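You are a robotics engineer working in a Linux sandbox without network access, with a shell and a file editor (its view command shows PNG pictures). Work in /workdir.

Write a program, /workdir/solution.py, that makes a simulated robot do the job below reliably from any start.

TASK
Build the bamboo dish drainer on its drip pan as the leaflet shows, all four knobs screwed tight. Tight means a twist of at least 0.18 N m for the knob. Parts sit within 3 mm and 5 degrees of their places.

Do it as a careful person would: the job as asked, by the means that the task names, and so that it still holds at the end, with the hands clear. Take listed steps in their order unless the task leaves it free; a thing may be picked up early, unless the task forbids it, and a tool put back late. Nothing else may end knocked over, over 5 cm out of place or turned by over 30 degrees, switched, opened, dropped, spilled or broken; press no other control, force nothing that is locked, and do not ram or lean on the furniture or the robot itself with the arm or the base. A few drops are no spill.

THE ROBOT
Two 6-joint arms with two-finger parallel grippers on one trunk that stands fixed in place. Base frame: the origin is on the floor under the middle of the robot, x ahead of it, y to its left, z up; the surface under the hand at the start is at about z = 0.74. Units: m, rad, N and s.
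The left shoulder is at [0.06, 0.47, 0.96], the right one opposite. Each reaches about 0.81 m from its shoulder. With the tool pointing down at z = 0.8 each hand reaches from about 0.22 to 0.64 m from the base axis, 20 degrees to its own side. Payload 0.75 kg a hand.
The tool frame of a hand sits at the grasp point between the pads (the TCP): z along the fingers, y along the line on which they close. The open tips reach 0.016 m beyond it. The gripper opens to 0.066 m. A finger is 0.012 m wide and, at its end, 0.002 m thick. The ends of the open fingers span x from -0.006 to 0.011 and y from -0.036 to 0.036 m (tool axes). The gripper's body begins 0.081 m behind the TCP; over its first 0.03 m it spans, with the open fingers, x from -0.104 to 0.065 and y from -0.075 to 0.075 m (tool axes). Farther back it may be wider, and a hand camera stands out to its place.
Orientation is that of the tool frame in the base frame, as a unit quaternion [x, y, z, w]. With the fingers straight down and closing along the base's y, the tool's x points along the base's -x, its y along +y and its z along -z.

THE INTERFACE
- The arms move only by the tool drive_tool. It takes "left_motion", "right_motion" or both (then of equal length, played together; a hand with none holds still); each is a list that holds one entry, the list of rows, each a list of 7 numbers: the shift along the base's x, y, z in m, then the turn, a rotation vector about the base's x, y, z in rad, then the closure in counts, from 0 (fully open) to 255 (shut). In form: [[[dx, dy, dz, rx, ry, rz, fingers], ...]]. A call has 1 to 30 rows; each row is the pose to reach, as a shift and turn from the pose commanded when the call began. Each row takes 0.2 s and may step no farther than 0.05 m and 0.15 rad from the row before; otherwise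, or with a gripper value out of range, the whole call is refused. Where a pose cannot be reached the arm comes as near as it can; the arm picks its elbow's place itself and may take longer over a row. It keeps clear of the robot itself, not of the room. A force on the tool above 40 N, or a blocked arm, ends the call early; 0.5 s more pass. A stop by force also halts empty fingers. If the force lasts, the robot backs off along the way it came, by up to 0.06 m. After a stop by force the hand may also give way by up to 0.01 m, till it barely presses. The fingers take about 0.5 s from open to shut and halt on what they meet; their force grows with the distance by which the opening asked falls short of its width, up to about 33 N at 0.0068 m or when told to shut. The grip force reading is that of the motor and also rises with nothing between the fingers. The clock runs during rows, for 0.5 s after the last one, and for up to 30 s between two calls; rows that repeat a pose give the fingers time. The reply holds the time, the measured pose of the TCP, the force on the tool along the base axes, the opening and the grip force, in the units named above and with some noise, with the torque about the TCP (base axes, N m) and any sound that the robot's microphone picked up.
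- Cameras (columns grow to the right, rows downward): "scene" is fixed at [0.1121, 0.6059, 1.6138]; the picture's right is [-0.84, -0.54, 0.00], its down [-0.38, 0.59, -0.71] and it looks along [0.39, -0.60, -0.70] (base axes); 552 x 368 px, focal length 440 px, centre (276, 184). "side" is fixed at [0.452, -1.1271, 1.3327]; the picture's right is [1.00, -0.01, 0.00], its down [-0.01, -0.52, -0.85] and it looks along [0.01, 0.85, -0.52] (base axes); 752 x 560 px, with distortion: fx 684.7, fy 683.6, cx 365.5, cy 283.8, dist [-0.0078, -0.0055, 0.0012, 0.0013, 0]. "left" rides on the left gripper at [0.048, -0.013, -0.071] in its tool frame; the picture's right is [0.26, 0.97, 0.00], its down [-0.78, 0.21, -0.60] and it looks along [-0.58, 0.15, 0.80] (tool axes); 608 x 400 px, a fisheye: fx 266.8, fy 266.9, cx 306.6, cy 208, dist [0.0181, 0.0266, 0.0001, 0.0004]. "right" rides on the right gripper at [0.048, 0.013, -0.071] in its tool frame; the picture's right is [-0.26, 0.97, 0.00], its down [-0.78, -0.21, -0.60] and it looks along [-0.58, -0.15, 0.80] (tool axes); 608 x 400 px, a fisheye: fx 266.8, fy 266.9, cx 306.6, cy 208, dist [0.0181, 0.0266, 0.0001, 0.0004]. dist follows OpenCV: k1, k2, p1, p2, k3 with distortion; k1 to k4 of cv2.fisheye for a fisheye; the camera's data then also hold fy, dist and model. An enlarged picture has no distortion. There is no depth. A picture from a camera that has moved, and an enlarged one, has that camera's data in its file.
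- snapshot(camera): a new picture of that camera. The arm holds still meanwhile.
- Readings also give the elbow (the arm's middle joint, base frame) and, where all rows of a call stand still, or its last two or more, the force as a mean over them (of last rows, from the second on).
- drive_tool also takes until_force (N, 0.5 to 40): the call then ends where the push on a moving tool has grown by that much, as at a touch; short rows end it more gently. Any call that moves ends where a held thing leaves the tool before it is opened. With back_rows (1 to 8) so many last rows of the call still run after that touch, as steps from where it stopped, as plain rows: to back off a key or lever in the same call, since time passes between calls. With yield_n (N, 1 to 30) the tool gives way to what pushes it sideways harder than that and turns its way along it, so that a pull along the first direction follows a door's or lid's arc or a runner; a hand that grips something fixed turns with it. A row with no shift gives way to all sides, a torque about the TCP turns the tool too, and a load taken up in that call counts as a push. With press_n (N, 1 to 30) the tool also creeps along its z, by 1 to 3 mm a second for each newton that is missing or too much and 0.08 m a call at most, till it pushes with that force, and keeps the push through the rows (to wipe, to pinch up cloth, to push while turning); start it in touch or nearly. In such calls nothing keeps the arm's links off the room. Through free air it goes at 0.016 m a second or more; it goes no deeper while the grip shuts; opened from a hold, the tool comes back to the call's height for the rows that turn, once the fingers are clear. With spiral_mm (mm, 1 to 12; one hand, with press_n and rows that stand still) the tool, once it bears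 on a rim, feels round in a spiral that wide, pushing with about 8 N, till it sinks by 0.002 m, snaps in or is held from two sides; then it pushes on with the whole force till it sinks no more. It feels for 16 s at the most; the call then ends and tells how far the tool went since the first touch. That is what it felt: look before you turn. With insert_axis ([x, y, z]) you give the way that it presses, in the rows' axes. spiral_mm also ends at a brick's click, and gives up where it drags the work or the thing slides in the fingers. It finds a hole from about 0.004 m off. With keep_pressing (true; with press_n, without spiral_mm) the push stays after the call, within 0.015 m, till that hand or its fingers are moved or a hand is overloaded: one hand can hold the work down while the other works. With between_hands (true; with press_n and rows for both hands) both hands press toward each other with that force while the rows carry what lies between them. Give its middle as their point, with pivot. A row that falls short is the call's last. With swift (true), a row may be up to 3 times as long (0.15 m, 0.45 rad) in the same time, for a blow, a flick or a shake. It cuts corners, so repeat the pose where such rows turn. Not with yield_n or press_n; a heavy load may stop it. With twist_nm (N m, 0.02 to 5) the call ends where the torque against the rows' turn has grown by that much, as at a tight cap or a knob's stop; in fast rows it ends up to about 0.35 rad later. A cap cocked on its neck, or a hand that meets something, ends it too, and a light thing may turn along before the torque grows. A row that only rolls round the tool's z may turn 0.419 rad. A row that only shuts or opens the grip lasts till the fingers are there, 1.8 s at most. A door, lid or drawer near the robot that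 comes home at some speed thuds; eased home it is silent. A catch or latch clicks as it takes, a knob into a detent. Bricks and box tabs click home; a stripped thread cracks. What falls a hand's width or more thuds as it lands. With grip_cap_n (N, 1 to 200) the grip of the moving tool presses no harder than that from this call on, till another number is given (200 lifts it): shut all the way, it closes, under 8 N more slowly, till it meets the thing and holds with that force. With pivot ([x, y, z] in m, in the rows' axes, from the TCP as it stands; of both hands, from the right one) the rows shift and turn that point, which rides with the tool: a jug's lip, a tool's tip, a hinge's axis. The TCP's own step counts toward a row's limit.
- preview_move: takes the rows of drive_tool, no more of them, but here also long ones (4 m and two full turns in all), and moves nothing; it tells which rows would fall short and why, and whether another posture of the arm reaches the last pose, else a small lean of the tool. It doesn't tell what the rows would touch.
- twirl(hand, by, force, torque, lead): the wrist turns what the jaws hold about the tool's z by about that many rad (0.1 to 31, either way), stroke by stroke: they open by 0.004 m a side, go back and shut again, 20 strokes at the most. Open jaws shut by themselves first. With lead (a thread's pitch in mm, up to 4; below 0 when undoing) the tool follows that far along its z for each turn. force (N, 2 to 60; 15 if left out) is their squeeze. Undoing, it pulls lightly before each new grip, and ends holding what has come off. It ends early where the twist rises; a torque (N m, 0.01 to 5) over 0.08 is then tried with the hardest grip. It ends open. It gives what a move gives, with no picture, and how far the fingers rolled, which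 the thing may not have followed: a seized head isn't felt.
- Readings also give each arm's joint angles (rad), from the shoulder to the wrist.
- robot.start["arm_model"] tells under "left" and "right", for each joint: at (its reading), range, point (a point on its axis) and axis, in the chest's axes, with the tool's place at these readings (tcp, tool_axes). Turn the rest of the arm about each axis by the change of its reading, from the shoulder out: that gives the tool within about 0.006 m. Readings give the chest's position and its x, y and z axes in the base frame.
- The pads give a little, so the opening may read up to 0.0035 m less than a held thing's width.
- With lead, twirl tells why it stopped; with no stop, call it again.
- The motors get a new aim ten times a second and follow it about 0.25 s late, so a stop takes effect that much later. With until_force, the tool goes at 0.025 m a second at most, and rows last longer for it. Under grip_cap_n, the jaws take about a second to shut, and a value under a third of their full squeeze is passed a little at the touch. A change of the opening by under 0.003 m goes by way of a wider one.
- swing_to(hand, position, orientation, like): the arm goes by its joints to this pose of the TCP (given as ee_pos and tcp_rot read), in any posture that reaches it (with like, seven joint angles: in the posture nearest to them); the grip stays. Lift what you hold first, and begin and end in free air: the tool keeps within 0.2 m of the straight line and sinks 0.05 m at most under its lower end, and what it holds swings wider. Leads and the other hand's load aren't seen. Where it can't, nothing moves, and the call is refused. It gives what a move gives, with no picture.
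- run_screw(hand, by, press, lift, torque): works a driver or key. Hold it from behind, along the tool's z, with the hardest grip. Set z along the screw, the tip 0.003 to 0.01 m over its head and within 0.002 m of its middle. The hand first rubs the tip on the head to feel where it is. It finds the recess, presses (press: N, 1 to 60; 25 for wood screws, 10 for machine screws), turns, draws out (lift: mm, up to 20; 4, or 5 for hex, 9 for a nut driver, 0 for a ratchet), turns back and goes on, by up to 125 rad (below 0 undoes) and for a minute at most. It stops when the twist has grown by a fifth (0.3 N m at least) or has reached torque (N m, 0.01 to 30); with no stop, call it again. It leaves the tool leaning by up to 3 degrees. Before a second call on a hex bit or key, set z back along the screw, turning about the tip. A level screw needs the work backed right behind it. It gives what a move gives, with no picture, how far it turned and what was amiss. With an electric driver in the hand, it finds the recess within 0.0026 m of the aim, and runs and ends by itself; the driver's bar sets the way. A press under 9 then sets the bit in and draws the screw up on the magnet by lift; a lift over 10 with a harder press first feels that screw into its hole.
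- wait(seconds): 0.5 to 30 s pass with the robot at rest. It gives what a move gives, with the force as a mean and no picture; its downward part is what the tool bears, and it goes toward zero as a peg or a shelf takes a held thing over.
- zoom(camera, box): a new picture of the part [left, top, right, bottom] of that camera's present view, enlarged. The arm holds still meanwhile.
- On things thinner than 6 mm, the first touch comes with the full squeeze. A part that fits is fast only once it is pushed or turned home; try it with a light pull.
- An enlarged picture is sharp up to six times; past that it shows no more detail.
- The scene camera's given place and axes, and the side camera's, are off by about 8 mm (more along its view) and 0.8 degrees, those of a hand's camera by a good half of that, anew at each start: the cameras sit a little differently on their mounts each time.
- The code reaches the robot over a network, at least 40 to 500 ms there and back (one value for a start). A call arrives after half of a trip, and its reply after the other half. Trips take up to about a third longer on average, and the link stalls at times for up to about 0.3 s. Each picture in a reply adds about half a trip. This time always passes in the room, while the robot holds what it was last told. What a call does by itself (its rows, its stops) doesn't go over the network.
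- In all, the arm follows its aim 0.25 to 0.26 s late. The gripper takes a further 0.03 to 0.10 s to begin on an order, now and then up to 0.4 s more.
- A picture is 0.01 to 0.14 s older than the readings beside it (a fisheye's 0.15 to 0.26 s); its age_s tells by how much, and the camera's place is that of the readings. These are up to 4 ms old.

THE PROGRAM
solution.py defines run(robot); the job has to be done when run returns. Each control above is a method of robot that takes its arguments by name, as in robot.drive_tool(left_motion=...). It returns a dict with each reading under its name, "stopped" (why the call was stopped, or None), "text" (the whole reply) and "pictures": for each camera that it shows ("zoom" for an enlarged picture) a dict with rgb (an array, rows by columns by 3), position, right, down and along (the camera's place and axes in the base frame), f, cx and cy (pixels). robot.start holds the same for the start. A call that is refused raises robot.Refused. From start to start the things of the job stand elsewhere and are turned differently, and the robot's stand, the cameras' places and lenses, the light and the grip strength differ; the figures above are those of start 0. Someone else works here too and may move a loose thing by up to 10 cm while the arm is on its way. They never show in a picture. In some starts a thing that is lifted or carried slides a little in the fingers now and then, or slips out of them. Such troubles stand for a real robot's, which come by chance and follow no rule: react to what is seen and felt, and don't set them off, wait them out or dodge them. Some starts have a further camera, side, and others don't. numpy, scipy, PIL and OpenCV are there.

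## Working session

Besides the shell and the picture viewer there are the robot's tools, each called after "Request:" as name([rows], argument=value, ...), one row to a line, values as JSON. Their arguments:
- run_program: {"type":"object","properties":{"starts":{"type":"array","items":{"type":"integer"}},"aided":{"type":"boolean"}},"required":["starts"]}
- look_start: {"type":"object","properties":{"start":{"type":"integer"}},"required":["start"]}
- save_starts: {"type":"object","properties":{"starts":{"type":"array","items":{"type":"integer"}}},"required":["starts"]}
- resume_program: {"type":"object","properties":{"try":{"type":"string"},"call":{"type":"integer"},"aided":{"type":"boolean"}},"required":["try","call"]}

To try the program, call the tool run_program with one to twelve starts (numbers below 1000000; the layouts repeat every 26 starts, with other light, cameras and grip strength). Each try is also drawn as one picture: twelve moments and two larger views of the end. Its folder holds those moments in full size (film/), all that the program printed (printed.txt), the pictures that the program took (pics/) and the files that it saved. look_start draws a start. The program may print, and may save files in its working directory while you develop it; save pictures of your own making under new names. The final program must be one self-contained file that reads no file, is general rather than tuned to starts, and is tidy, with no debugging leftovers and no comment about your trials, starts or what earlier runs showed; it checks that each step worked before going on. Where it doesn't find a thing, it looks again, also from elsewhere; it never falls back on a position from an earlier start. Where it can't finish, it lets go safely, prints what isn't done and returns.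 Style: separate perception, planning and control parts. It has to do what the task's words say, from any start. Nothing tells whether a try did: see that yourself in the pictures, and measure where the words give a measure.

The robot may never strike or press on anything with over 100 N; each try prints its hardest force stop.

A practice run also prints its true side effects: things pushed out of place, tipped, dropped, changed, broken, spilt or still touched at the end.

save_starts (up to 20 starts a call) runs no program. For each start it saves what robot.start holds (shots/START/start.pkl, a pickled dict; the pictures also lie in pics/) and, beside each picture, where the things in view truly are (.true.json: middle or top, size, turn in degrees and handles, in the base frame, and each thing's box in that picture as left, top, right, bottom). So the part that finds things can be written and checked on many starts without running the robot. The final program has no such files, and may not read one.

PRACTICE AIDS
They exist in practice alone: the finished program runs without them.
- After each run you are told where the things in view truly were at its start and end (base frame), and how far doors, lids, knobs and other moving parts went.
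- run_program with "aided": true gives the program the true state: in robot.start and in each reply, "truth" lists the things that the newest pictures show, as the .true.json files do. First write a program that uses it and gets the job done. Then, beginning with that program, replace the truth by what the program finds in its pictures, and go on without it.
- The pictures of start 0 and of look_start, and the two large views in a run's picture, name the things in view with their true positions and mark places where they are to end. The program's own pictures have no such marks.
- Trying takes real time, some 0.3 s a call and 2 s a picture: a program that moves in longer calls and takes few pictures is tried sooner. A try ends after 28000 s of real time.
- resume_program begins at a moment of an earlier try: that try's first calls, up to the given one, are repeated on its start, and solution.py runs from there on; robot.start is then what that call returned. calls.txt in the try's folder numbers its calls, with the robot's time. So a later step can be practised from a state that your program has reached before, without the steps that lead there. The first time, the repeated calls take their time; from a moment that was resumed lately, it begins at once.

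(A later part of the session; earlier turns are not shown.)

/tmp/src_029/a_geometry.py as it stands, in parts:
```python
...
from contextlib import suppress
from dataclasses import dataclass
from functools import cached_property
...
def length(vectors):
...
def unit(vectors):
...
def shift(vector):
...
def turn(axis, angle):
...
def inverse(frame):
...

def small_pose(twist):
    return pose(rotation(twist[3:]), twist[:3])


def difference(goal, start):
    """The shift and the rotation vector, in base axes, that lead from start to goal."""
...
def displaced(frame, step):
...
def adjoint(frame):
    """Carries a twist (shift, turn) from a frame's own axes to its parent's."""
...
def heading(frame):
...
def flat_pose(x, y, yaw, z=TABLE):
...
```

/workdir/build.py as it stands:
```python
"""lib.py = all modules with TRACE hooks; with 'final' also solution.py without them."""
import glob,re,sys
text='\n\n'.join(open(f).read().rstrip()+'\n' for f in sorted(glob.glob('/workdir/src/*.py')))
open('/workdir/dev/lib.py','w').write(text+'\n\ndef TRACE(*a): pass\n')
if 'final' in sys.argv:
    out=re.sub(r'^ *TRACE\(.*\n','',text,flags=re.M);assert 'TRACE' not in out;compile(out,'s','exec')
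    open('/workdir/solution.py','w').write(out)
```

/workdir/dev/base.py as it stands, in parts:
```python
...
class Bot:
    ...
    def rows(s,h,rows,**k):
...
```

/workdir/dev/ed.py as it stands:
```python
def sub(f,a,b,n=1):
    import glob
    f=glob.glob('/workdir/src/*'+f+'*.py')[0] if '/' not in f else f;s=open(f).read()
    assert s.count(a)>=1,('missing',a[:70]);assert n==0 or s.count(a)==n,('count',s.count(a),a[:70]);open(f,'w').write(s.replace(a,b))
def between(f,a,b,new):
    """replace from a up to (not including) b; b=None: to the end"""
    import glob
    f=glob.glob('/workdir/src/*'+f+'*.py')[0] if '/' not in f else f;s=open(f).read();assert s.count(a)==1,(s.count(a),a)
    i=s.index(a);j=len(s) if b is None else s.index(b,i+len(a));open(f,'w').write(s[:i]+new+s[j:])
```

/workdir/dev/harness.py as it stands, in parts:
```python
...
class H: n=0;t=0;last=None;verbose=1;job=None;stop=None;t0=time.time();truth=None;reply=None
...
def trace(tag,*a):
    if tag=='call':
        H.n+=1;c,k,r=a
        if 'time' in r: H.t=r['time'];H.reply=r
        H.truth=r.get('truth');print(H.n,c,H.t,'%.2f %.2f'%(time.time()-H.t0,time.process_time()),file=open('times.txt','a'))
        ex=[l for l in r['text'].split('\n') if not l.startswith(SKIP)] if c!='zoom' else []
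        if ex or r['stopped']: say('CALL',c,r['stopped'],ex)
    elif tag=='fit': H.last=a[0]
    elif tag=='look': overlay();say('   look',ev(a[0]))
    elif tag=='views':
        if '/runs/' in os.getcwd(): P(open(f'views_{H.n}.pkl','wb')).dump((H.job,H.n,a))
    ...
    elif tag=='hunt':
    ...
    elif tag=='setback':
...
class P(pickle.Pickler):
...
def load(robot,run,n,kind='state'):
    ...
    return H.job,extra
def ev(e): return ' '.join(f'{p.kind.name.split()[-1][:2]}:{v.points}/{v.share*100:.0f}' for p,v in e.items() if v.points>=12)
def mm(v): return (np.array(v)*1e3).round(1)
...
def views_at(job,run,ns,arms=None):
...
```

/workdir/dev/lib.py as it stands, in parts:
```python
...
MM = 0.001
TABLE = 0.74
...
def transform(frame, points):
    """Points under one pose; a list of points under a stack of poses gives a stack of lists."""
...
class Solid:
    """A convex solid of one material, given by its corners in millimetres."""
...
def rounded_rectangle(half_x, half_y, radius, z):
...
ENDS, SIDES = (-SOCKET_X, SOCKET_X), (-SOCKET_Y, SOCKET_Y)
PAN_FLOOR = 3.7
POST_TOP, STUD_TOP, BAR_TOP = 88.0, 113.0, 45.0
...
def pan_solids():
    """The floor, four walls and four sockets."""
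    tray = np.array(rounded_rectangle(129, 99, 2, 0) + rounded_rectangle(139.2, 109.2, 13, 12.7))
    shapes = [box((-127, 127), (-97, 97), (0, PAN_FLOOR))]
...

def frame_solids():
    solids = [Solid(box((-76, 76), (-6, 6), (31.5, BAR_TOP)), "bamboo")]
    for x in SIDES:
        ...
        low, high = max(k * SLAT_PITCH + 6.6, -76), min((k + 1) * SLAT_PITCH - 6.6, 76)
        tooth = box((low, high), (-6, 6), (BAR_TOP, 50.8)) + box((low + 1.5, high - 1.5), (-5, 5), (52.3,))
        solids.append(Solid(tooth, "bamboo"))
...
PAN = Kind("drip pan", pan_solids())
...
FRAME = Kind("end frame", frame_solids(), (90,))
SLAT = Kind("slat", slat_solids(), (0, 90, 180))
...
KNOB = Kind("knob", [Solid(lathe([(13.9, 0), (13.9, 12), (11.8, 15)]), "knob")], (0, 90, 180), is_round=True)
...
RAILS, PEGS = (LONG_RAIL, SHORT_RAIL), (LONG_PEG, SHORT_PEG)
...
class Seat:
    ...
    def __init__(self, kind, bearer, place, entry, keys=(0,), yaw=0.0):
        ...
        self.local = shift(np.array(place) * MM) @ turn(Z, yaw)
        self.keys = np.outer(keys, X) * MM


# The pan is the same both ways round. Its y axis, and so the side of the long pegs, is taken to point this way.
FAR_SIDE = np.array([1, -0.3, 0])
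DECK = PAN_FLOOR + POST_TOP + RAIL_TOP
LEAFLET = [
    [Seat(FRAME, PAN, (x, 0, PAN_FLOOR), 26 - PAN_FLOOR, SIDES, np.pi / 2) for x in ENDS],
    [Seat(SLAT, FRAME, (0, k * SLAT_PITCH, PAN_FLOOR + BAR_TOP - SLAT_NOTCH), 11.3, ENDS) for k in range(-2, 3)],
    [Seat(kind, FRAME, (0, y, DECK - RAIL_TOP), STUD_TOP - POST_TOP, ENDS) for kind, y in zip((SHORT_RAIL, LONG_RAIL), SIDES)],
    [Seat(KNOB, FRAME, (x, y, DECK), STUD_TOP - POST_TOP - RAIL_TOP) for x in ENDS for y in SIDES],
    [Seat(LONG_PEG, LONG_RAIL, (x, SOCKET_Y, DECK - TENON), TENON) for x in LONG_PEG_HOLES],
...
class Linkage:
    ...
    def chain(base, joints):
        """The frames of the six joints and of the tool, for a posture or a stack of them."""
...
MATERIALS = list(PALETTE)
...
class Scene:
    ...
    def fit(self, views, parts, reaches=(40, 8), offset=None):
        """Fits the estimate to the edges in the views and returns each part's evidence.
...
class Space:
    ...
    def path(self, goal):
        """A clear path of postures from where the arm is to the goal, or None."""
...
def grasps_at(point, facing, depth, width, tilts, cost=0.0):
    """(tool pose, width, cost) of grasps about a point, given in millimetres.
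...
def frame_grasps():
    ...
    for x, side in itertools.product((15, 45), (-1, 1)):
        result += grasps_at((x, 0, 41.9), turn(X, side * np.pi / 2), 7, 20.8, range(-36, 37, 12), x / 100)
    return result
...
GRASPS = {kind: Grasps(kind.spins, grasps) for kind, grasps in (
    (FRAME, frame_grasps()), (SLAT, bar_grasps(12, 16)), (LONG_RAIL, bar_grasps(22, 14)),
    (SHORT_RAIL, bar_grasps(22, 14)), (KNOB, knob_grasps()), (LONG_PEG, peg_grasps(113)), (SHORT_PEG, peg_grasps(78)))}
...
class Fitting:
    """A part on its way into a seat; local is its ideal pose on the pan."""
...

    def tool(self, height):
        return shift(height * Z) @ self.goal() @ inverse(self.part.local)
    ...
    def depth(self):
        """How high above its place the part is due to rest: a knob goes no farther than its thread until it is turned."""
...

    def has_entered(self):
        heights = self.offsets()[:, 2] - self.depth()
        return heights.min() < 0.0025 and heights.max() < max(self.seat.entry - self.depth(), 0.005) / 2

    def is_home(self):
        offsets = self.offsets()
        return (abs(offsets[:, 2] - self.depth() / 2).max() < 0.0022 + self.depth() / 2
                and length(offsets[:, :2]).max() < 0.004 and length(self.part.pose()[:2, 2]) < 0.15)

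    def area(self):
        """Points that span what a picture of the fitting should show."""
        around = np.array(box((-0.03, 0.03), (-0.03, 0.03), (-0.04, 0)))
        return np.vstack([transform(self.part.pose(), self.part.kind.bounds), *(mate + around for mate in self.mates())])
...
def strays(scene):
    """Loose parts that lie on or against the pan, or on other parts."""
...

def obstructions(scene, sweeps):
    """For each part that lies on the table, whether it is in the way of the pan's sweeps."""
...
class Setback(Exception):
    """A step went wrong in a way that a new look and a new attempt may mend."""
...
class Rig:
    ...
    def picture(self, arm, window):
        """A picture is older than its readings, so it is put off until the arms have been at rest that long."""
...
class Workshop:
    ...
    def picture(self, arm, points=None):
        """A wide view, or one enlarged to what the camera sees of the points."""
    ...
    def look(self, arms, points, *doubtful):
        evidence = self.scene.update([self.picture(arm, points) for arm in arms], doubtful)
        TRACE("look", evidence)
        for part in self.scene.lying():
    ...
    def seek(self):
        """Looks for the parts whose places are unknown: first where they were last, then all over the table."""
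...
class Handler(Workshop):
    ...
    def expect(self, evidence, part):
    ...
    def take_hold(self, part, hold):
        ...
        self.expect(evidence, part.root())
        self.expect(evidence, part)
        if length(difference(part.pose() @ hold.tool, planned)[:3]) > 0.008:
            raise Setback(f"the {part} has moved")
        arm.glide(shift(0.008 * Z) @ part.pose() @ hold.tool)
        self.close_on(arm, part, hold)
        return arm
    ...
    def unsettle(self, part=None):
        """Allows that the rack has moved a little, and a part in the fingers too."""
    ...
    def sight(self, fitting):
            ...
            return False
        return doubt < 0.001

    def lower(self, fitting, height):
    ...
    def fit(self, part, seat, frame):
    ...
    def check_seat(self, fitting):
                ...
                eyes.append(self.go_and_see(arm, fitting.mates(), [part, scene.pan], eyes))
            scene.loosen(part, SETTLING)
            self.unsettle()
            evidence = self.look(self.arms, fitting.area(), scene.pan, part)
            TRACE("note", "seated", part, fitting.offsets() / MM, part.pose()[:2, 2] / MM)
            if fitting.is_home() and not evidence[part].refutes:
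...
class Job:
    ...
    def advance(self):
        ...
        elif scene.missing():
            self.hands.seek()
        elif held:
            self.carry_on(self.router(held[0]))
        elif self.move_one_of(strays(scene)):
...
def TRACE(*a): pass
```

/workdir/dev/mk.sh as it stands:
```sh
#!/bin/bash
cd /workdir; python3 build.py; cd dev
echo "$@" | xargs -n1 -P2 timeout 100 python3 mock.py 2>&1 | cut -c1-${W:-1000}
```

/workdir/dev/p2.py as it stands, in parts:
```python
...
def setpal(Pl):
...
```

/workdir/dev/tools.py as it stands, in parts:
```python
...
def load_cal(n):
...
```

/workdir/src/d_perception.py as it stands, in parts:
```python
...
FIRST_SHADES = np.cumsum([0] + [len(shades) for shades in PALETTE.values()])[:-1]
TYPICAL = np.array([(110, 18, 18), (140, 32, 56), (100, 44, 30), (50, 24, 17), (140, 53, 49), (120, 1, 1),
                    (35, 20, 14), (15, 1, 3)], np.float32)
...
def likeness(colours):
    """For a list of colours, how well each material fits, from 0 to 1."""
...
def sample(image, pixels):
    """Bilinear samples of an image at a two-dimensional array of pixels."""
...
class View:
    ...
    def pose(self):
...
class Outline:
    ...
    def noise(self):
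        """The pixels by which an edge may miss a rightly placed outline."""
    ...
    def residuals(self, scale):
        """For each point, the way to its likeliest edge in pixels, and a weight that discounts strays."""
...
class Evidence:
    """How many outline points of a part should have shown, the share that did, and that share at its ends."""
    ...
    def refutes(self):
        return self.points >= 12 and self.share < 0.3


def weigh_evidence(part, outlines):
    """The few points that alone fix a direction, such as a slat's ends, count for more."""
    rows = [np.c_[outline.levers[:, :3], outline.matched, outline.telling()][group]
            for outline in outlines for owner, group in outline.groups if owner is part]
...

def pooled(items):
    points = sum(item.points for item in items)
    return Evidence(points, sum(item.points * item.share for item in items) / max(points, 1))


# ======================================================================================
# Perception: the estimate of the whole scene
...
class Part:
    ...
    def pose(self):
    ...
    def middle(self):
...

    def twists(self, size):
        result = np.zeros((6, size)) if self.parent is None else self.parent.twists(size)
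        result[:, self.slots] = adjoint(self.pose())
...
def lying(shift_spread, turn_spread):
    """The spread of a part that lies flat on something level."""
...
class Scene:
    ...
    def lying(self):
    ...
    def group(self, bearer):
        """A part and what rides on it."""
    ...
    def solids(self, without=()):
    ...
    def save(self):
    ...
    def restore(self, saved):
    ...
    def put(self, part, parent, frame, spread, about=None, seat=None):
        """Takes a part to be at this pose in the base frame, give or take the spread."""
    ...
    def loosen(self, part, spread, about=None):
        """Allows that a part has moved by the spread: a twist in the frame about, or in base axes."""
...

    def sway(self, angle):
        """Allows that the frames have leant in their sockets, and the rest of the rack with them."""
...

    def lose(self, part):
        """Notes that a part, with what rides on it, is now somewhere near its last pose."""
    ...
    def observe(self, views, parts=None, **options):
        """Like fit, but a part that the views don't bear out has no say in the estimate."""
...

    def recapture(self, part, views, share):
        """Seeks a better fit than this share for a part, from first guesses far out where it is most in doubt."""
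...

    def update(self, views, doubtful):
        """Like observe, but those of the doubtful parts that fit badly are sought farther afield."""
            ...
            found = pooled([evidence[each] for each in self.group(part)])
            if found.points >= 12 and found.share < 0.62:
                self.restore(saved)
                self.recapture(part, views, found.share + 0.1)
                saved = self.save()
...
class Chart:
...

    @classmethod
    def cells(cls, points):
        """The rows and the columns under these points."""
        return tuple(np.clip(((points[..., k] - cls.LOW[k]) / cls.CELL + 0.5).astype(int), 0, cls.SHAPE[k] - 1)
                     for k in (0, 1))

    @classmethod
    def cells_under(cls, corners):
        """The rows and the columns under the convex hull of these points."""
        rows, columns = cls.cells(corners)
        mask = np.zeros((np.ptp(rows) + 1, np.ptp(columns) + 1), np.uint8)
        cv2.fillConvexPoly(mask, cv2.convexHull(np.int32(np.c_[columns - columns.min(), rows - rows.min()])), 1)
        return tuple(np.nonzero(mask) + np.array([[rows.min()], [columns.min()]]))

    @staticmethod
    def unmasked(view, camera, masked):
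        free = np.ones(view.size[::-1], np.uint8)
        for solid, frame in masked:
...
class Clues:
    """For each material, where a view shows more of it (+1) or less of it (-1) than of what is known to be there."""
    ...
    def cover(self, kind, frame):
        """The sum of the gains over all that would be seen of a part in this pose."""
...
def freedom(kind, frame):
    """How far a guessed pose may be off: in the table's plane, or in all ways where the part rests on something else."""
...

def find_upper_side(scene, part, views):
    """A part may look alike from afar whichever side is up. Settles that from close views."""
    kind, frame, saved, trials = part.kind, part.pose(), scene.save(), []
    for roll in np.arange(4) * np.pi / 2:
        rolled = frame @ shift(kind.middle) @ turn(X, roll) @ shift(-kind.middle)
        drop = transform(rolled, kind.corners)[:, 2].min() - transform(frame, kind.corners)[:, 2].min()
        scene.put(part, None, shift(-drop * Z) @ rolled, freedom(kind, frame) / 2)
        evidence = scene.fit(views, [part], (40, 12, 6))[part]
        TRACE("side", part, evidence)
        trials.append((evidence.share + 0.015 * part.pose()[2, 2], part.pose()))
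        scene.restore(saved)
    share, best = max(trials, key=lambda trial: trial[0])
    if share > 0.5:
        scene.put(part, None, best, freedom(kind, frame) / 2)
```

View /workdir/pics/m1.png

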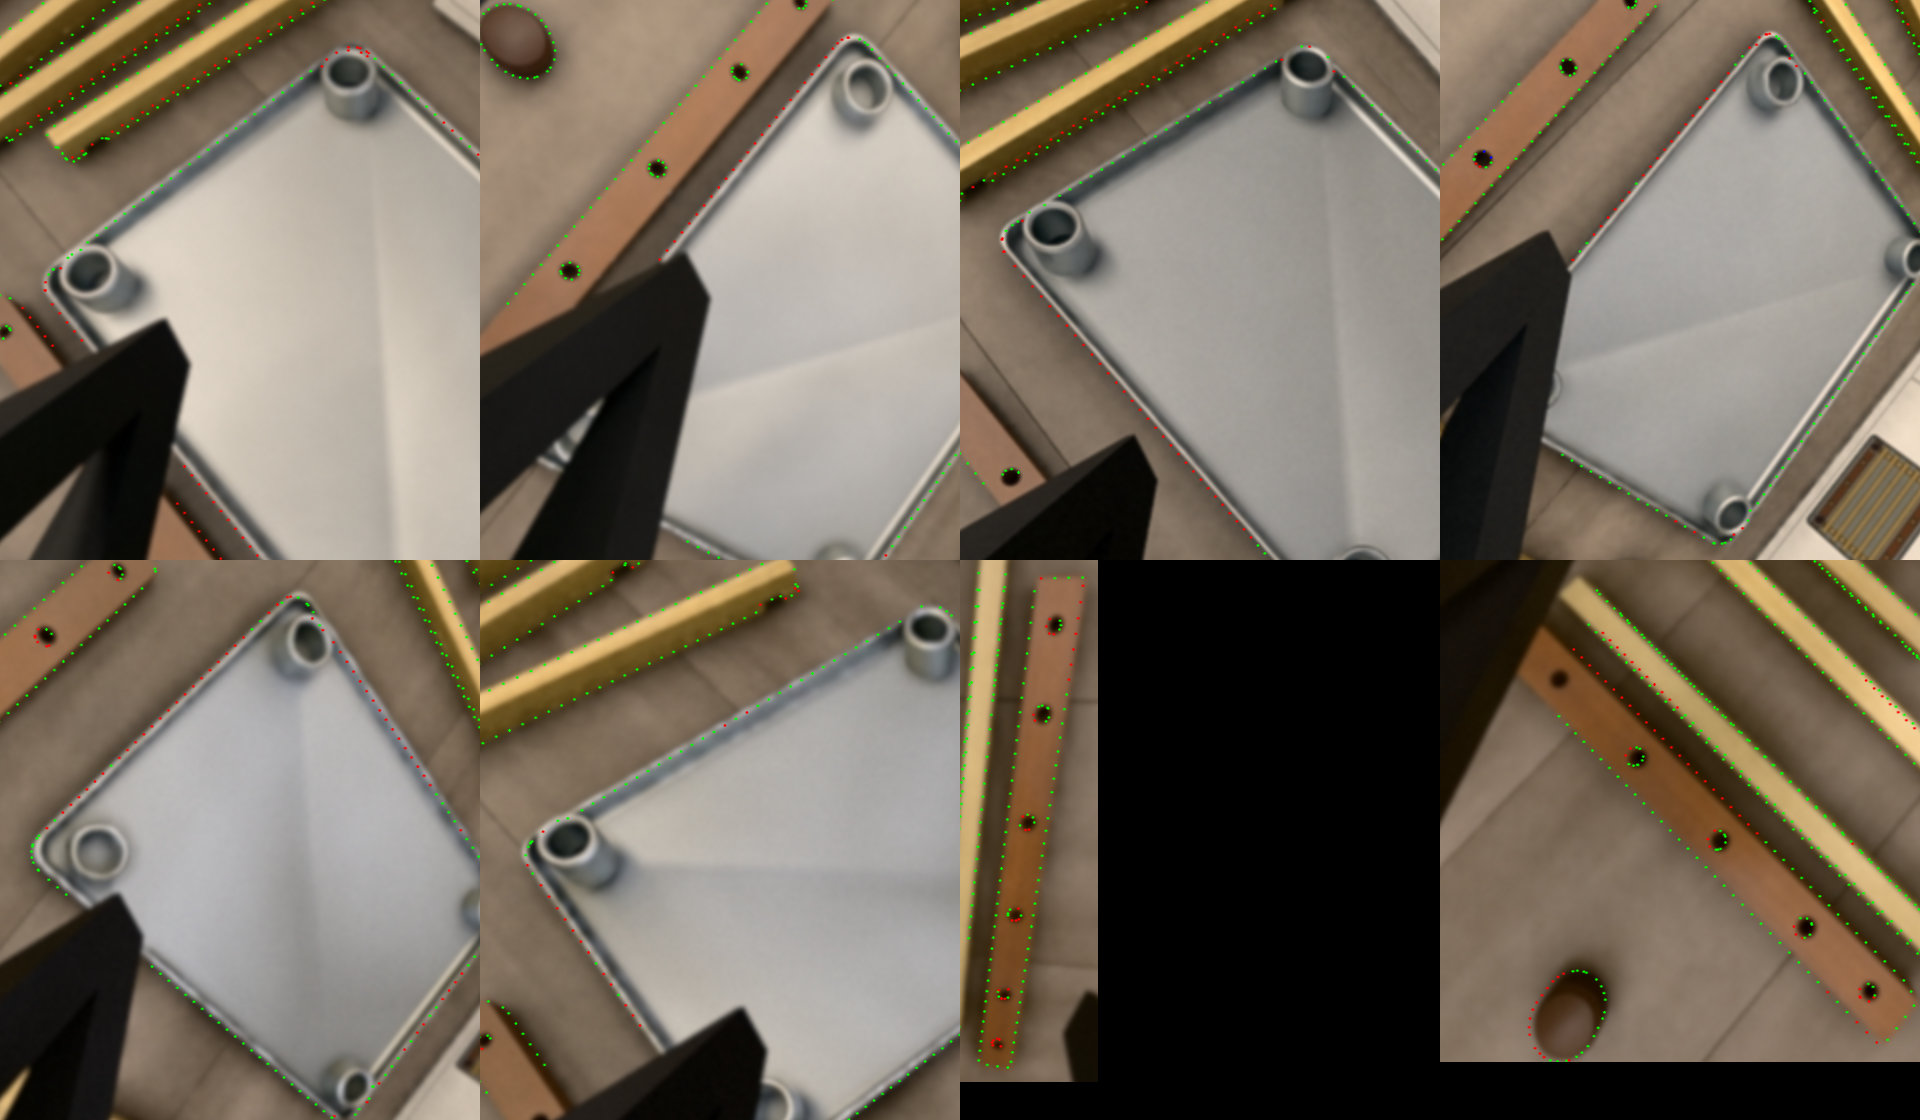

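```bash
cd /workdir/dev; cat > p4.py <<'E'
from tools import *
L=[]
lib.TRACE=lambda t,*a:L.append(a[0]) if t=='fit' else 0
for n in (18,21,5,24):
    s,V=load_cal(n);p=s.pan
    s.fit(V,[p],(6,));rows=[(o,i) for o in L[-1] for i in np.flatnonzero(~o.matched&~o.hidden)]
    print(n,len(rows),'with strong edge elsewhere',np.mean([o.strength[i,0]>0 for o,i in rows]))
    for o,i in rows[3::len(rows)//6]:
        c=sample(o.view.colours,(o.pixels[i]+np.arange(-4,5)[:,None]*o.normals[i])[None])[0]
        print(' ',' '.join('%d,%d,%d%s'%(*x,MATERIALS[m][0]) for x,m in zip(c,likeness(c).argmax(1))),o.strength[i,0].round(1),((o.edges[i,0]-o.pixels[i])@o.normals[i]).round(1))
E
python3 p4.py
```

```text
18 399 with strong edge elsewhere 0.606516290726817
  192,10,13s 172,8,11s 142,7,9s 103,6,7s 71,6,7s 54,7,7t 46,7,8t 43,8,9t 46,8,9t 0.0 -53489.0
  128,2,1s 133,4,4s 136,6,6s 116,7,8s 78,6,8s 51,6,8t 46,7,9t 48,8,10t 50,9,9t 0.0 -2.9
  120,2,2s 152,6,5s 181,10,9s 159,10,10s 116,10,10t 87,10,10t 80,11,11t 82,11,11t 83,12,11t 0.3 -3.1
  80,0,3s 113,2,6s 148,6,9s 148,8,11s 117,9,11s 91,10,11t 83,11,11t 82,12,12t 82,12,12t 0.2 -2.7
  174,5,8s 209,8,10s 209,8,10s 176,7,8s 126,5,8s 75,5,9s 54,7,11t 51,8,12t 55,9,13t 0.4 1.7
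  200,-2,-6s 179,1,-1s 131,5,5s 93,7,12s 70,8,15t 57,9,16t 53,11,15t 63,12,14t 82,14,14t 0.9 -2.6
21 321 with strong edge elsewhere 0.6822429906542056
  99,3,4s 127,7,9s 155,11,13t 97,9,10t 70,8,10t 79,10,12t 87,12,13t 92,13,13t 96,13,14t 0.4 -3.2
  115,1,2s 110,1,2s 122,3,4s 149,6,8s 114,6,9s 72,5,9s 57,5,10t 56,7,12t 65,10,12t 0.4 3.1
  90,1,6s 155,8,11s 152,10,12t 91,8,10t 83,10,10t 88,11,11t 90,11,12t 92,11,12t 94,12,13t 0.4 -3.7
  65,3,8s 110,7,11s 158,12,14t 140,12,13t 117,13,12t 116,14,13t 118,15,13t 120,15,14t 125,16,15t 0.5 -3.1
  107,0,0s 102,0,0s 96,0,0s 91,0,0s 96,2,2s 90,4,4s 69,4,5s 56,5,6s 52,6,8t 0.4 3.2
  89,2,5s 100,5,8s 84,6,11s 71,6,14t 61,8,15t 56,10,17t 63,14,22t 113,23,36b 175,32,51b 0.6 -3.6
5 339 with strong edge elsewhere 0.6932153392330384
  174,9,15s 147,7,14s 115,5,11s 116,5,9s 140,7,9s 146,9,9s 128,11,10s 108,12,12t 99,14,14t 0.5 2.9
  102,3,5s 81,1,4s 60,0,2s 42,-2,1s 34,-3,1s 40,-1,4s 64,1,9s 99,6,13s 122,10,16t 0.6 2.4
  73,2,13s 86,3,14s 112,5,15s 138,7,16s 136,9,15t 116,10,14t 99,12,13t 93,13,13t 93,14,14t 0.0 86671.3
  114,5,13s 140,8,14s 141,9,14t 122,10,15t 107,12,14t 102,14,15t 104,15,15t 106,15,15t 107,16,15t 0.0 -3.4
  147,2,2s 150,1,1s 129,1,2s 101,1,3s 82,3,5s 71,4,6s 62,4,8s 55,5,9t 47,7,10t 0.5 3.7
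  102,15,15t 102,15,16t 104,15,16t 108,16,16t 112,17,15t 114,17,14t 115,17,13t 115,16,13t 116,16,13t 0.0 -139844.4
24 278 with strong edge elsewhere 0.7050359712230215
  182,5,5s 149,4,3s 99,4,3s 73,5,4s 65,5,5s 61,6,6s 56,6,6s 47,8,7t 36,9,9r 0.3 3.3
  42,-3,-3s 73,-1,-2s 116,0,0s 123,0,1s 98,1,2s 74,2,3s 62,4,4s 55,5,5s 49,7,5s 0.0 1.0
  120,1,0s 101,1,2s 84,1,4s 91,2,5s 104,3,7s 90,5,8s 69,7,10t 67,10,11t 72,12,12t 0.7 1.8
  52,10,7t 54,13,12t 60,14,14t 66,14,15t 71,14,15t 75,14,15t 80,15,15t 86,15,15t 92,16,15t 1.0 -4.6
  102,1,4s 124,3,5s 123,4,6s 91,5,7s 62,7,10t 55,9,16t 70,14,24t 123,23,36b 180,30,48b 0.0 2.9
  68,0,0s 67,0,0s 77,-1,0s 104,-1,-1s 141,0,-1s 148,3,0s 125,9,6s 113,13,11t 113,14,13t 1.0 1.8
```

```bash
cd /workdir/dev; cat > p5.py <<'E'
from p2 import *
from multiprocessing import Pool
W={**PALETTE,'steel':PALETTE['steel']+[(165,8,10,30,3,3.5)]}
CASES=[(120,PALETTE),(170,PALETTE),(170,W),(200,W),(230,W),(270,W)]
def one(n):
    s,V=load_cal(n);s.loosen(s.pan,np.r_[[.001]*3,[.005]*3]);sv=s.save();r=[]
    for L,Pl in CASES:
        setpal(Pl);lib.TYPICAL[5,0]=L;s.restore(sv);e=s.fit(V,[s.pan],(6,4))[s.pan];F=s.pan.pose();r.append((e.share*100,(F[2,3]-TABLE)*1e3,F[2,0]*140,F[2,1]*110))
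    return r
R=np.array(Pool(2).map(one,range(26)))
for i,c in enumerate(CASES): print(c[0],c[1] is W,np.sort(R[:,i,0])[:6].round(),R[:,i].mean(0),R[:,i].std(0))
E
python3 p5.py
```

```text
120 False [61. 63. 64. 68. 76. 80.] [85.328  1.119 -0.221  0.591] [10.207  0.325  0.32   0.346]
170 False [73. 75. 82. 82. 86. 88.] [89.989  1.395 -0.094  0.542] [5.874 0.338 0.323 0.261]
170 True [73. 77. 82. 83. 87. 88.] [90.066  1.396 -0.095  0.548] [5.709 0.339 0.319 0.262]
200 True [73. 77. 85. 87. 88. 88.] [90.448  1.427 -0.1    0.577] [5.439 0.361 0.335 0.228]
230 True [70. 74. 84. 84. 85. 86.] [88.859  1.396 -0.13   0.614] [6.103 0.378 0.345 0.205]
270 True [63. 68. 75. 75. 76. 76.] [82.851  1.291 -0.194  0.645] [7.549 0.408 0.366 0.181]
```

```bash
cd /workdir; sed -i 's/(140, 53, 49), (120, 1, 1),/(140, 53, 49), (190, 1, 1),/' src/d_perception.py; python3 build.py; cd dev; cat > p6.py <<'E'
from p2 import *
from multiprocessing import Pool
CASES=[(0,12.7,13),(0,14,13),(.5,12.7,13),(.5,13.5,13),(.8,13,13.8),(.8,12,13.8),(1.2,12.3,14),(.8,13,16)]
def one(n):
    s,V=load_cal(n);s.loosen(s.pan,np.r_[[.001]*3,[.005]*3]);sv=s.save();r=[]
    for d,h,rad in CASES:
        tray=np.array(rounded_rectangle(129,99,2,0)+rounded_rectangle(139.2+d,109.2+d,rad,h))
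        PAN.solids[1:5]=[Solid(tray[tray[:,a]*sd>0],'steel') for a in(0,1) for sd in(-1,1)]
        s.restore(sv);e=s.fit(V,[s.pan],(6,4))[s.pan];F=s.pan.pose();r.append((e.share*100,(F[2,3]-TABLE)*1e3,F[2,0]*140,F[2,1]*110))
    return r
R=np.array(Pool(2).map(one,range(26)))
for i,c in enumerate(CASES): print(c,np.sort(R[:,i,0])[:6].round(),R[:,i].mean(0),R[:,i].std(0))
E
python3 p6.py; cat > r5.py <<'E'
import sys; sys.path.insert(0,'/workdir/dev')
from harness import *
import re,collections
D=collections.defaultdict(list)
for run in ('029_start3','029_start8','029_start12','029_start19'):
    for n in re.findall(r'\[(\d+)\] SAVED lined',open(f'/workdir/runs/{run}/log.txt').read())[:16]:
        n=int(n);job,f=load(None,run,n);s=job.scene
        s.observe(views_at(job,run,(n-1,n)))
        for o in H.last:
            r,w=o.residuals(6*o.noise());r=r*o.depth/o.view.focal*1e3
            for p,g in o.groups:
                if p.seat and p.kind is FRAME:
                    for i in g[w[g]>.2]:
                        q,nn=o.rows[i,:3]*1e3,o.rows[i,3:6];dz=transform(p.pose(),q*MM*(1,0,0))[2]-TABLE-PAN_FLOOR*MM
                        post=abs(q[0])>76.1 or (abs(q[0])>74 and q[2]>53)
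                        key=('post' if post else 'bar', round(q[2],1) if abs(nn[2])>.25 else ('side',int(q[2]>88.1)), int(np.sign(nn[2])) if abs(nn[2])>.25 else 0)
                        D[key].append((r[i],nn[2],dz*1e3))
for k,v in D.items():
    v=np.array(v)
    if len(v)>80: print(k,len(v),'resid %.2f nz %.2f dz %.2f'%tuple(np.median(v,0)))
E
python3 r5.py
```

```text
(0, 12.7, 13) [73. 77. 86. 86. 88. 88.] [90.562  1.421 -0.093  0.565] [5.431 0.354 0.327 0.238]
(0, 14, 13) [71. 77. 84. 86. 87. 87.] [90.061  0.54  -0.112  0.438] [5.663 0.351 0.346 0.141]
(0.5, 12.7, 13) [74. 79. 86. 88. 88. 89.] [91.357  0.831 -0.038  0.273] [5.225 0.415 0.23  0.149]
(0.5, 13.5, 13) [75. 80. 87. 87. 89. 89.] [91.299  0.266 -0.021  0.212] [4.803 0.414 0.22  0.146]
(0.8, 13, 13.8) [74. 80. 87. 88. 88. 89.] [91.591  0.28  -0.031  0.075] [5.141 0.478 0.234 0.154]
(0.8, 12, 13.8) [75. 80. 87. 88. 88. 89.] [91.597  1.024 -0.079  0.141] [4.913 0.427 0.252 0.155]
(1.2, 12.3, 14) [78. 82. 87. 87. 89. 89.] [92.261  0.317 -0.079 -0.1  ] [4.717 0.471 0.249 0.144]
(0.8, 13, 16) [72. 80. 85. 86. 87. 87.] [90.689  0.364 -0.026  0.053] [5.405 0.481 0.247 0.156]
('bar', np.float64(31.5), -1) 1207 resid -0.08 nz -0.53 dz 1.29
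('bar', np.float64(45.0), 1) 250 resid -0.61 nz 0.56 dz 1.25
('post', ('side', 0), 0) 1952 resid -0.10 nz 0.00 dz 1.31
('bar', ('side', 0), 0) 564 resid -0.21 nz 0.00 dz 1.45
('post', np.float64(88.0), 1) 278 resid -0.48 nz 0.59 dz 1.34
('bar', np.float64(52.3), 1) 785 resid 0.00 nz 0.78 dz 1.20
('bar', np.float64(50.8), 1) 941 resid 0.03 nz 0.44 dz 1.27
('post', ('side', 1), 0) 853 resid 0.02 nz 0.00 dz 1.25
('post', np.float64(112.0), 1) 110 resid -0.27 nz 0.49 dz 1.22
```

```bash
cd /workdir && sed -n 75,110p src/a_geometry.py && cat > /tmp/e.py <<'E'
import sys; sys.path.insert(0,'/workdir/dev')
from ed import *
sub('b_','rounded_rectangle(139.2, 109.2, 13, 12.7)','rounded_rectangle(140, 110, 13.8, 13.2)')
sub('b_','(31.5, BAR_TOP)','(32.8, BAR_TOP)')
sub('b_','(BAR_TOP, 50.8)','(BAR_TOP, 51.8)')
sub('b_','(52.3,)','(53.3,)')
sub('b_','SLAT_NOTCH), 11.3, ENDS)','SLAT_NOTCH), 12, ENDS)')
sub('f_','grasps_at((x, 0, 41.9), turn(X, side * np.pi / 2), 7, 20.8,','grasps_at((x, 0, 43), turn(X, side * np.pi / 2), 7, 20.5,')
sub('d_','''        return self.points >= 12 and self.share < 0.3
''','''        return self.points >= 12 and self.share < 0.3

    @property
    def merit(self):
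        return self.share - 0.3 * (1 - self.ends)
''')
between('d_','def pooled(items):','# =====','''def pooled(items):
    points, shares, ends = np.reshape([astuple(item) for item in items], (-1, 3)).T
    return Evidence(int(points.sum()), *np.array([shares, ends]) @ points / max(points.sum(), 1))


''')
sub('a_','from dataclasses import dataclass','from dataclasses import astuple, dataclass')
sub('d_','''    def twists(self, size):
        result = np.zeros((6, size)) if self.parent is None''','''    def ideal(self, seat):
        """Of the poses that this kind of part can have in a seat, the one nearest to its own on the pan."""
        return max(seat.local @ self.kind.spins, key=lambda ideal: np.trace(inverse(ideal) @ self.local))

    def twists(self, size):
        result = np.zeros((6, size)) if self.parent is None''')
between('d_','    def sway(self, angle):','    def lose(self','''    def draw_back(self, part, ideal, kept):
        """Draws a part's estimate toward a pose from which it can't stray far, keeping a share of each deviation."""
        part.local = ideal @ small_pose(kept * difference(inverse(ideal) @ part.local, np.eye(4)))
        self.covariance[part.slots, :] *= kept[:, None]
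        self.covariance[:, part.slots] *= kept

    def sway(self, angle):
        """Allows that the frames have leant in their sockets, and the rest of the rack with them."""
        self.draw_back(self.pan, levelled(self.pan.pose()), np.array([1, 1, 0.8, 0.8, 0.8, 1]))
        together = np.zeros(len(self.covariance))
        for part in self.parts:
            if part.seat:
                self.draw_back(part, part.ideal(part.seat), np.where((0, 0, part.kind is KNOB, 0, 0, 0), 1, 0.7))
                twist = np.r_[0, 0, 0, Y] if part.kind is FRAME else np.r_[min(part.local[2, 3], 0.1) * X, 0, 0, 0]
                together[part.slots] = adjoint(inverse(part.local)) @ twist * angle
                self.loosen(part, np.r_[[0.02] * 3, 0.15, 0.3, 0.15] * angle, self.pan.pose() @ shift(part.local[:3, 3]))
        self.covariance += np.outer(together, together)

''')
between('d_','    def recapture(self','    def update(self','''    def recapture(self, part, views, merit):
        """Seeks a fit of more merit for a part, from first guesses far out where it is most in doubt and along its length."""
        saved, block = self.save(), np.ix_(part.slots, part.slots)
        scale = np.repeat((1, part.kind.high.max()), 3)
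        variances, axes = np.linalg.eigh(self.covariance[block] * np.outer(scale, scale))
        ways = (axes * np.sqrt(abs(variances))).T[:2:-1] / scale
        guesses = [np.zeros(6)] + [size * way for size in (2.5, -2.5, 6, -6) for way in ways]
        if part.kind in (SLAT, *RAILS):
            guesses += [np.r_[way * X, 0, 0, 0] for way in (0.015, -0.015, 0.03, -0.03, 0.045, -0.045)]
        best = part.local
        for guess in guesses:
            part.local = part.local @ small_pose(guess)
            self.covariance[block] *= 4
            evidence = pooled(self.fit(views, self.group(part), (100, 30, 8)).values())
            TRACE("recapture", part, guess, evidence)
            if evidence.confirms and evidence.merit > merit:
                merit, best = evidence.merit, part.local
            self.restore(saved)
            if merit > 0.72:
                break
        part.local = best

''')
sub('d_','found.points >= 12 and found.share < 0.62:','found.points >= 12 and (found.share < 0.62 or found.ends < 0.45):')
sub('d_','found.share + 0.1)','found.merit + 0.1)')
between('d_','def find_upper_side','@@@','') if 0 else None
s=open('/workdir/src/d_perception.py').read()
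s=s[:s.index('def find_upper_side')]+'''def find_upper_side(scene, part, views):
    """A part may look alike from afar whichever side is up. Settles that from close views, by outline and by area."""
    kind, frame, saved, trials = part.kind, part.pose(), scene.save(), []
    part.local = None
    clues = [Clues(view, scene) for view in views]
    for roll in np.arange(4) * np.pi / 2:
        rolled = frame @ shift(kind.middle) @ turn(X, roll) @ shift(-kind.middle)
        drop = transform(rolled, kind.corners)[:, 2].min() - transform(frame, kind.corners)[:, 2].min()
        scene.put(part, None, shift(-drop * Z) @ rolled, freedom(kind, frame) / 2)
        evidence = scene.fit(views, [part], (40, 12, 6))[part]
        TRACE("side", part, evidence)
        trials.append((evidence.share, sum(clue.cover(kind, part.pose()) for clue in clues), part.pose()))
        scene.restore(saved)
    most = max(1000, *(cover for _, cover, _ in trials))
    share, _, best = max(trials, key=lambda trial: trial[0] + 4 * trial[1] / most + 0.025 * trial[2][2, 2])
    if share > 0.5:
        scene.put(part, None, best, freedom(kind, frame) / 2)
'''
open('/workdir/src/d_perception.py','w').write(s)
between('f_','    @classmethod\n    def of_seated','    def tool(self, height)','''    @classmethod
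    def of_seated(cls, scene, part):
        return cls(scene, part, part.seat, part.ideal(part.seat))

    def goal(self):
        """Where the part must go to mate with the bearing parts as they truly stand."""
        base = levelled(self.scene.pan.pose())
        keys = transform(base @ self.local, self.seat.keys) + self.seat.entry * Z
        bearers = [part for part in self.scene.parts if part.seat and part.kind is self.seat.bearer]
        mates = keys.copy()
        for mate in mates if bearers else ():
            bearer = min(bearers, key=lambda part: length(part.middle() - mate))
            mate[:2] = transform(bearer.pose() @ inverse(base @ bearer.ideal(bearer.seat)), mate)[:2]
        yaw = np.cross(unit(keys[-1] - keys[0]), unit(mates[-1] - mates[0]))[2]
        return displaced(base @ self.local, np.r_[(mates - keys).mean(0), yaw * Z])

''')
between('f_','    def has_entered(self):','    def area(self)','''    def has_entered(self):
        offsets = self.offsets()
        heights = offsets[:, 2] - self.depth()
        return (heights.min() < 0.0025 and heights.max() < max(self.seat.entry - self.depth(), 0.005) / 2
                and length(offsets[:, :2].mean(0)) < 0.0035)

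    def is_home(self):
        offsets = self.offsets()
        return (-0.004 < offsets[:, 2].min() and offsets[:, 2].max() < 0.0024 + self.depth()
                and length(offsets[:, :2]).max() < 0.004 and length(self.part.pose()[:2, 2]) < 0.15)

''')
sub('f_','''def obstructions(scene, sweeps):''','''def claim_seats(scene):
    """A loose part that is found sitting in a vacant seat has that seat."""
    for part in strays(scene):
        local = inverse(scene.pan.pose()) @ part.pose()
        for seat in itertools.chain(*LEAFLET):
            is_vacant = seat.kind is part.kind and all(each.seat is not seat for each in scene.parts)
            if is_vacant and Fitting(scene, part, seat, seat.nearest(local)).is_home():
                scene.put(part, scene.pan, part.pose(), lying(0.001, 0.01), seat=seat)


def obstructions(scene, sweeps):''')
between('d_','    def ideal(self, seat):','    def twists(self, size):\n        result = np.zeros((6, size)) if','''    def ideal(self):
        return self.seat.nearest(self.local)

''')
sub('d_','part.ideal(part.seat)','part.ideal()')
sub('f_','part.ideal(part.seat)','part.ideal()')
sub('f_','bearer.ideal(bearer.seat)','bearer.ideal()')
sub('b_','''        self.keys = np.outer(keys, X) * MM
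''','''        self.keys = np.outer(keys, X) * MM

    def nearest(self, local):
        """Of the poses that a part can have in this seat, the one most like this pose on the pan."""
        return max(self.local @ self.kind.spins, key=lambda ideal: np.trace(inverse(ideal) @ local))
''')
sub('j_','''            self.hands.seek()
''','''            self.hands.seek()
            claim_seats(scene)
''')
sub('i_','''        self.expect(evidence, part)
        if length(difference(''','''        self.expect(evidence, part)
        if part.parent is None and part.kind in GRASPS and evidence[part].merit < 0.42 and part.mishaps < 2:
            self.scene.lose(part)
            raise Setback(f"the {part} doesn't look as it should")
        if length(difference(''')
sub('a_','''def small_pose(''','''def levelled(frame):
    return flat_pose(*frame[:2, 3], heading(frame))


def small_pose(''')
E
python3 /tmp/e.py; python3 build.py; cat dev/mock.py
```

```text
def small_pose(twist):
    return pose(rotation(twist[3:]), twist[:3])


def difference(goal, start):
    """The shift and the rotation vector, in base axes, that lead from start to goal."""
    return np.r_[goal[:3, 3] - start[:3, 3], rotation_vector(goal[:3, :3] @ start[:3, :3].T)]


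def displaced(frame, step):
    return pose(rotation(step[3:]) @ frame[:3, :3], frame[:3, 3] + step[:3])


def adjoint(frame):
    """Carries a twist (shift, turn) from a frame's own axes to its parent's."""
    axes = frame[:3, :3]
    result = np.zeros((6, 6))
    result[:3, :3] = result[3:, 3:] = axes
    x, y, z = frame[:3, 3]
    result[:3, 3:] = np.array([[0, -z, y], [z, 0, -x], [-y, x, 0]]) @ axes
    return result


def heading(frame):
    return np.arctan2(frame[..., 1, 0], frame[..., 0, 0])


def flat_pose(x, y, yaw, z=TABLE):
    x, y, yaw, z = np.broadcast_arrays(x, y, yaw, z)
    return pose(rotation(yaw[..., None] * Z), np.stack([x, y, z], -1))


def aligning(source, target):
    """The least rotation that turns one direction into another."""
    return Rotation.align_vectors([target], [source])[0].as_matrix()
"""Runs the whole job on a kinematic mock robot without pictures."""
from harness import *
import harness
def from_map(n,s):
    E,P,s.table,fx=pickle.load(open(f'/workdir/dev/maps/{n}.pkl','rb'));s.fixtures=[(Solid(c,m),F) for c,m,F in fx]
    for l,e in zip(s.linkages,E): l.errors=e
    for p,l in zip(s.parts,P): p.local=l
    if s.pan.pose()[:2,1]@(1,-.3)<0: s.pan.local=s.pan.local@turn(Z,np.pi)
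class Mock:
    class Refused(Exception): pass
    def __init__(s,n):
        s.start=pickle.load(open(f'/workdir/shots/{n}/start.pkl','rb'));s.t=0;s.gap={h:.066 for h in('left','right')};s.width={h:.028 for h in s.gap};s.rng=np.random.default_rng(int(os.environ.get('SEED',0)))
        s.cmd={h:pose(Rotation.from_quat(s.start[h+'_tcp_rot']).as_matrix(),s.start[h+'_ee_pos']) for h in s.gap};s.pics=0
    def reply(s,stopped=None):
        r=dict(time=s.t,text='time',stopped=stopped)
        for a in H.job.hands.arms:
            h=a.name;q=a.linkage.read_joints(s.cmd[h]);q=q+a.sag(q);q=np.clip(a.linkage.joints,q-a.LAG,q+a.LAG);T=a.linkage.read_pose(q)
            r.update({h+'_tcp_rot':Rotation.from_matrix(T[:3,:3]).as_quat(),h+'_ee_pos':T[:3,3],h+'_finger_gap':s.gap[h],h+'_force':[0,0,0],h+'_torque':[0,0,0]})
        return r
    def drive_tool(s,**k):
        for h in s.gap:
            if h+'_motion' in k:
                R=np.array(k[h+'_motion'][0]);assert len(R)<=30;T=[s.cmd[h]]+[displaced(s.cmd[h],r[:6]) for r in R];D=np.array([difference(b,a) for a,b in zip(T,T[1:])])
                assert length(D[:,:3]).max()<=.05 and length(D[:,3:]).max()<=(.419 if 'grip_cap_n' in k else .15),D
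                s.cmd[h]=T[-1];s.t+=.7+.2*len(R);s.gap[h]=(1-R[-1,6]/255)*.0655 if R[-1,6]<255 else s.width[h]-.0012
        return s.reply('torque' if 'twist_nm' in k else None)
def mock(n):
    r=Mock(n);job=H.job=Job(r);H.n=0;s=job.scene;from_map(n,s);h=job.hands;job.home_yaw=heading(s.pan.pose());log=[]
    for p in s.parts:
        if p.local is None: p.local=table_spots(s,Relief(s.solids()+s.fixtures),p.kind)[0];log.append(' (made up %s)'%p)
    def picture(*a): r.pics+=1
    def observe(views,**k):
        for p in s.parts:
            if p.parent in s.linkages: p.local=small_pose(r.rng.normal(size=6)*[5e-4,2e-4,5e-4,.002,.008,.002])@p.local
            elif p.seat and not getattr(p,'snapped',0)==1+p.tight: f=Fitting.of_seated(s,p);p.local=shift(f.depth()*Z)@f.local;p.snapped=1+p.tight
        s.covariance*=.01
        return {p:Evidence(100,.9) for p in s.located()}
    h.picture=picture;s.observe=observe;c=h.close_on;sc=h.screw;sl=h.slide
    def close_on(arm,part,hold,*a): r.width[arm.name]=hold.width;c(arm,part,hold,*a)
    def screw(k,l): r.width[l.name]=.0278;sc(k,l)
    def slide(hold,sweep): sl(hold,sweep);s.pan.local=s.pan.local@small_pose(r.rng.normal(size=6)*[.003,.003,0,0,0,.03])
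    h.close_on=close_on;h.screw=screw;h.slide=slide
    def save(*a):
        if H.stop and H.stop(*a): raise Halt()
    harness.save=save
    def say2(*a):
        t=' '.join(map(fmt,a))
        if V: print(H.n,t)
        elif a[0]=='OP': log.append(' '+str(a[2])[:4]+':'+a[4] if a[1]=='pick' else '@'+a[4][0] if a[1]=='screw' else ' SLIDE'+a[4][0]+a[4][1] if a[1]=='slide' else ':'+a[4][2] if a[4][2] else '' if a[4][1] is not False and not job.slide else '>%s'%a[4][0])
        elif a[0]=='SETBACK' or 'Error' in t: log.append(' !!'+t)
    harness.say=say2;t=time.time();go(job);print(n,'calls',H.n,'pics',r.pics,'t %d cpu %d'%(r.t,time.time()-t),'DONE' if job.is_finished() else 'FAIL',''.join(log),flush=True)
    return job
V='v' in sys.argv
if __name__=='__main__':
    for n in sys.argv[1:]:
        if n!='v': mock(n)
```

```bash
cd /workdir && cat > /tmp/e.py <<'E'
import sys; sys.path.insert(0,'/workdir/dev')
from ed import *
sub('i_','''            scene.loosen(part, SETTLING)
            self.unsettle()
''','''            self.unsettle()
            scene.loosen(part, SETTLING)
''')
sub('i_','''        return doubt < 0.001
''','''        return doubt < 0.001 and (evidence[part].ends > 0.35 or part.kind.is_round)
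''')
sub('/workdir/dev/harness.py','''{v.share*100:.0f}' for p,v''','''{v.share*100:.0f}'+f'e{v.ends*100:.0f}'*bool(v.ends<.5) for p,v''')
sub('/workdir/dev/harness.py','''    elif tag=='fit':''','''    elif tag=='prelook':
        if '/runs/' in os.getcwd(): P(open(f'look_{H.n}.pkl','wb')).dump((H.job,H.n,a))
    elif tag=='fit':''')
sub('h_','''        evidence = self.scene.update([self.picture(arm, points) for arm in arms], doubtful)
''','''        views = [self.picture(arm, points) for arm in arms]
        TRACE("prelook", arms, doubtful)
        evidence = self.scene.update(views, doubtful)
''')
E
python3 /tmp/e.py; ls -la runs/029_start3/state_399.pkl; cd dev; sed -i 's/timeout 100/timeout 200/' mk.sh; ./mk.sh 4 18; grep '^20 ' mock.out; cat m2.py
```

```text
-rw-r--r-- 1 agent agent 834953 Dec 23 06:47 runs/029_start3/state_399.pkl
4 calls 171 pics 73 t 354 cpu 43 FAIL  thre:R0/0>(0.49,-0.65,-2) SLIDER2/12(0.42,-0.21,-88) end :R85/45 end :R84/60 slat:R32/36 slat:R62/36 slat:L88/36:R2/24 slat:L2/12>(0.42,0.08,-110) slat:R2/24 knob:R0/0>(0.52,-0.42,-1) knob:R2/18>(0.57,-0.40,89) !!SETBACK the pan's way can't be cleared !!SETBACK the pan's way can't be cleared !!SETBACK the pan's way can't be cleared !!SETBACK the pan's way can't be cleared !!SETBACK the pan's way can't be cleared !!SETBACK the pan's way can't be cleared
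18 calls 214 pics 86 t 395 cpu 46 FAIL  knob:R0/0>(0.44,-0.37,54) knob:R0/0>(0.38,-0.33,61) thre:R0/0>(0.48,-0.67,-19) slat:L2/24>(0.47,0.41,6) slat:L27/24>(0.52,0.25,178) !!SETBACK the pan's way can't be cleared !!SETBACK the pan's way can't be cleared !!SETBACK the pan's way can't be cleared end :R85/45 end :R15/90>(0.61,-0.47,-72) end :R85/45 slat:L2/12>(0.36,-0.00,94) slat:R2/12 slat:L2/12>(0.36,-0.00,94) slat:R2/12 slat:L2/12>(0.41,0.03,-100) slat:R2/12 slat:L2/12>(0.41,0.03,79) slat:R2/12 !!SETBACK the pan's way can't be cleared !!SETBACK the pan's way can't be cleared !!SETBACK the pan's way can't be cleared
20 calls 528 pics 248 t 1086 cpu 58 DONE  slat:L2/12>(0.55,0.37,3) thre:R0/0>(0.49,-0.69,-170) knob:R2/18>(0.39,-0.39,-152) slat:R2/24>(0.47,-0.76,-163) slat:L2/12>(0.51,0.24,-4) !!SETBACK the pan's way can't be cleared !!SETBACK the pan's way can't be cleared !!SETBACK the pan's way can't be cleared end :R85/45 end :R84/52 slat:R0/0 slat:R32/36 slat:L2/12>(0.37,-0.01,-86) slat:R2/12 slat:L2/12>(0.37,-0.01,-86) slat:R2/12 slat:L32/24>(0.40,0.05,70) slat:R2/24 thre:R0/0 four:L2/12>(0.42,0.04,-88) four:R33/36 knob:R0/0@r knob:L2/18>(0.38,-0.02,126) knob:R0/0@r SLIDER80/48(0.42,-0.00,-89) knob:L0/0@l knob:L0/0>(0.34,0.00,179) knob:R0/0@r long:R3/15 long:R3/30 long:R3/45 long:R0/45 shor:R0/0 shor:R0/0 shor:R2/15
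from mock import *
job=mock(sys.argv[1]);s=job.scene;Image.fromarray(top(s)).save('../pics/m1.png')
for p in s.parts:
    if job.is_due(p):
        r=job.router(p);r.allow_regrasps();print(p,p.middle(),[grasp_costs(l,r.relief,p.pose()[None],r.grasps)[0].min(1) for l in s.linkages],r.to_go,len(r.spots))
```

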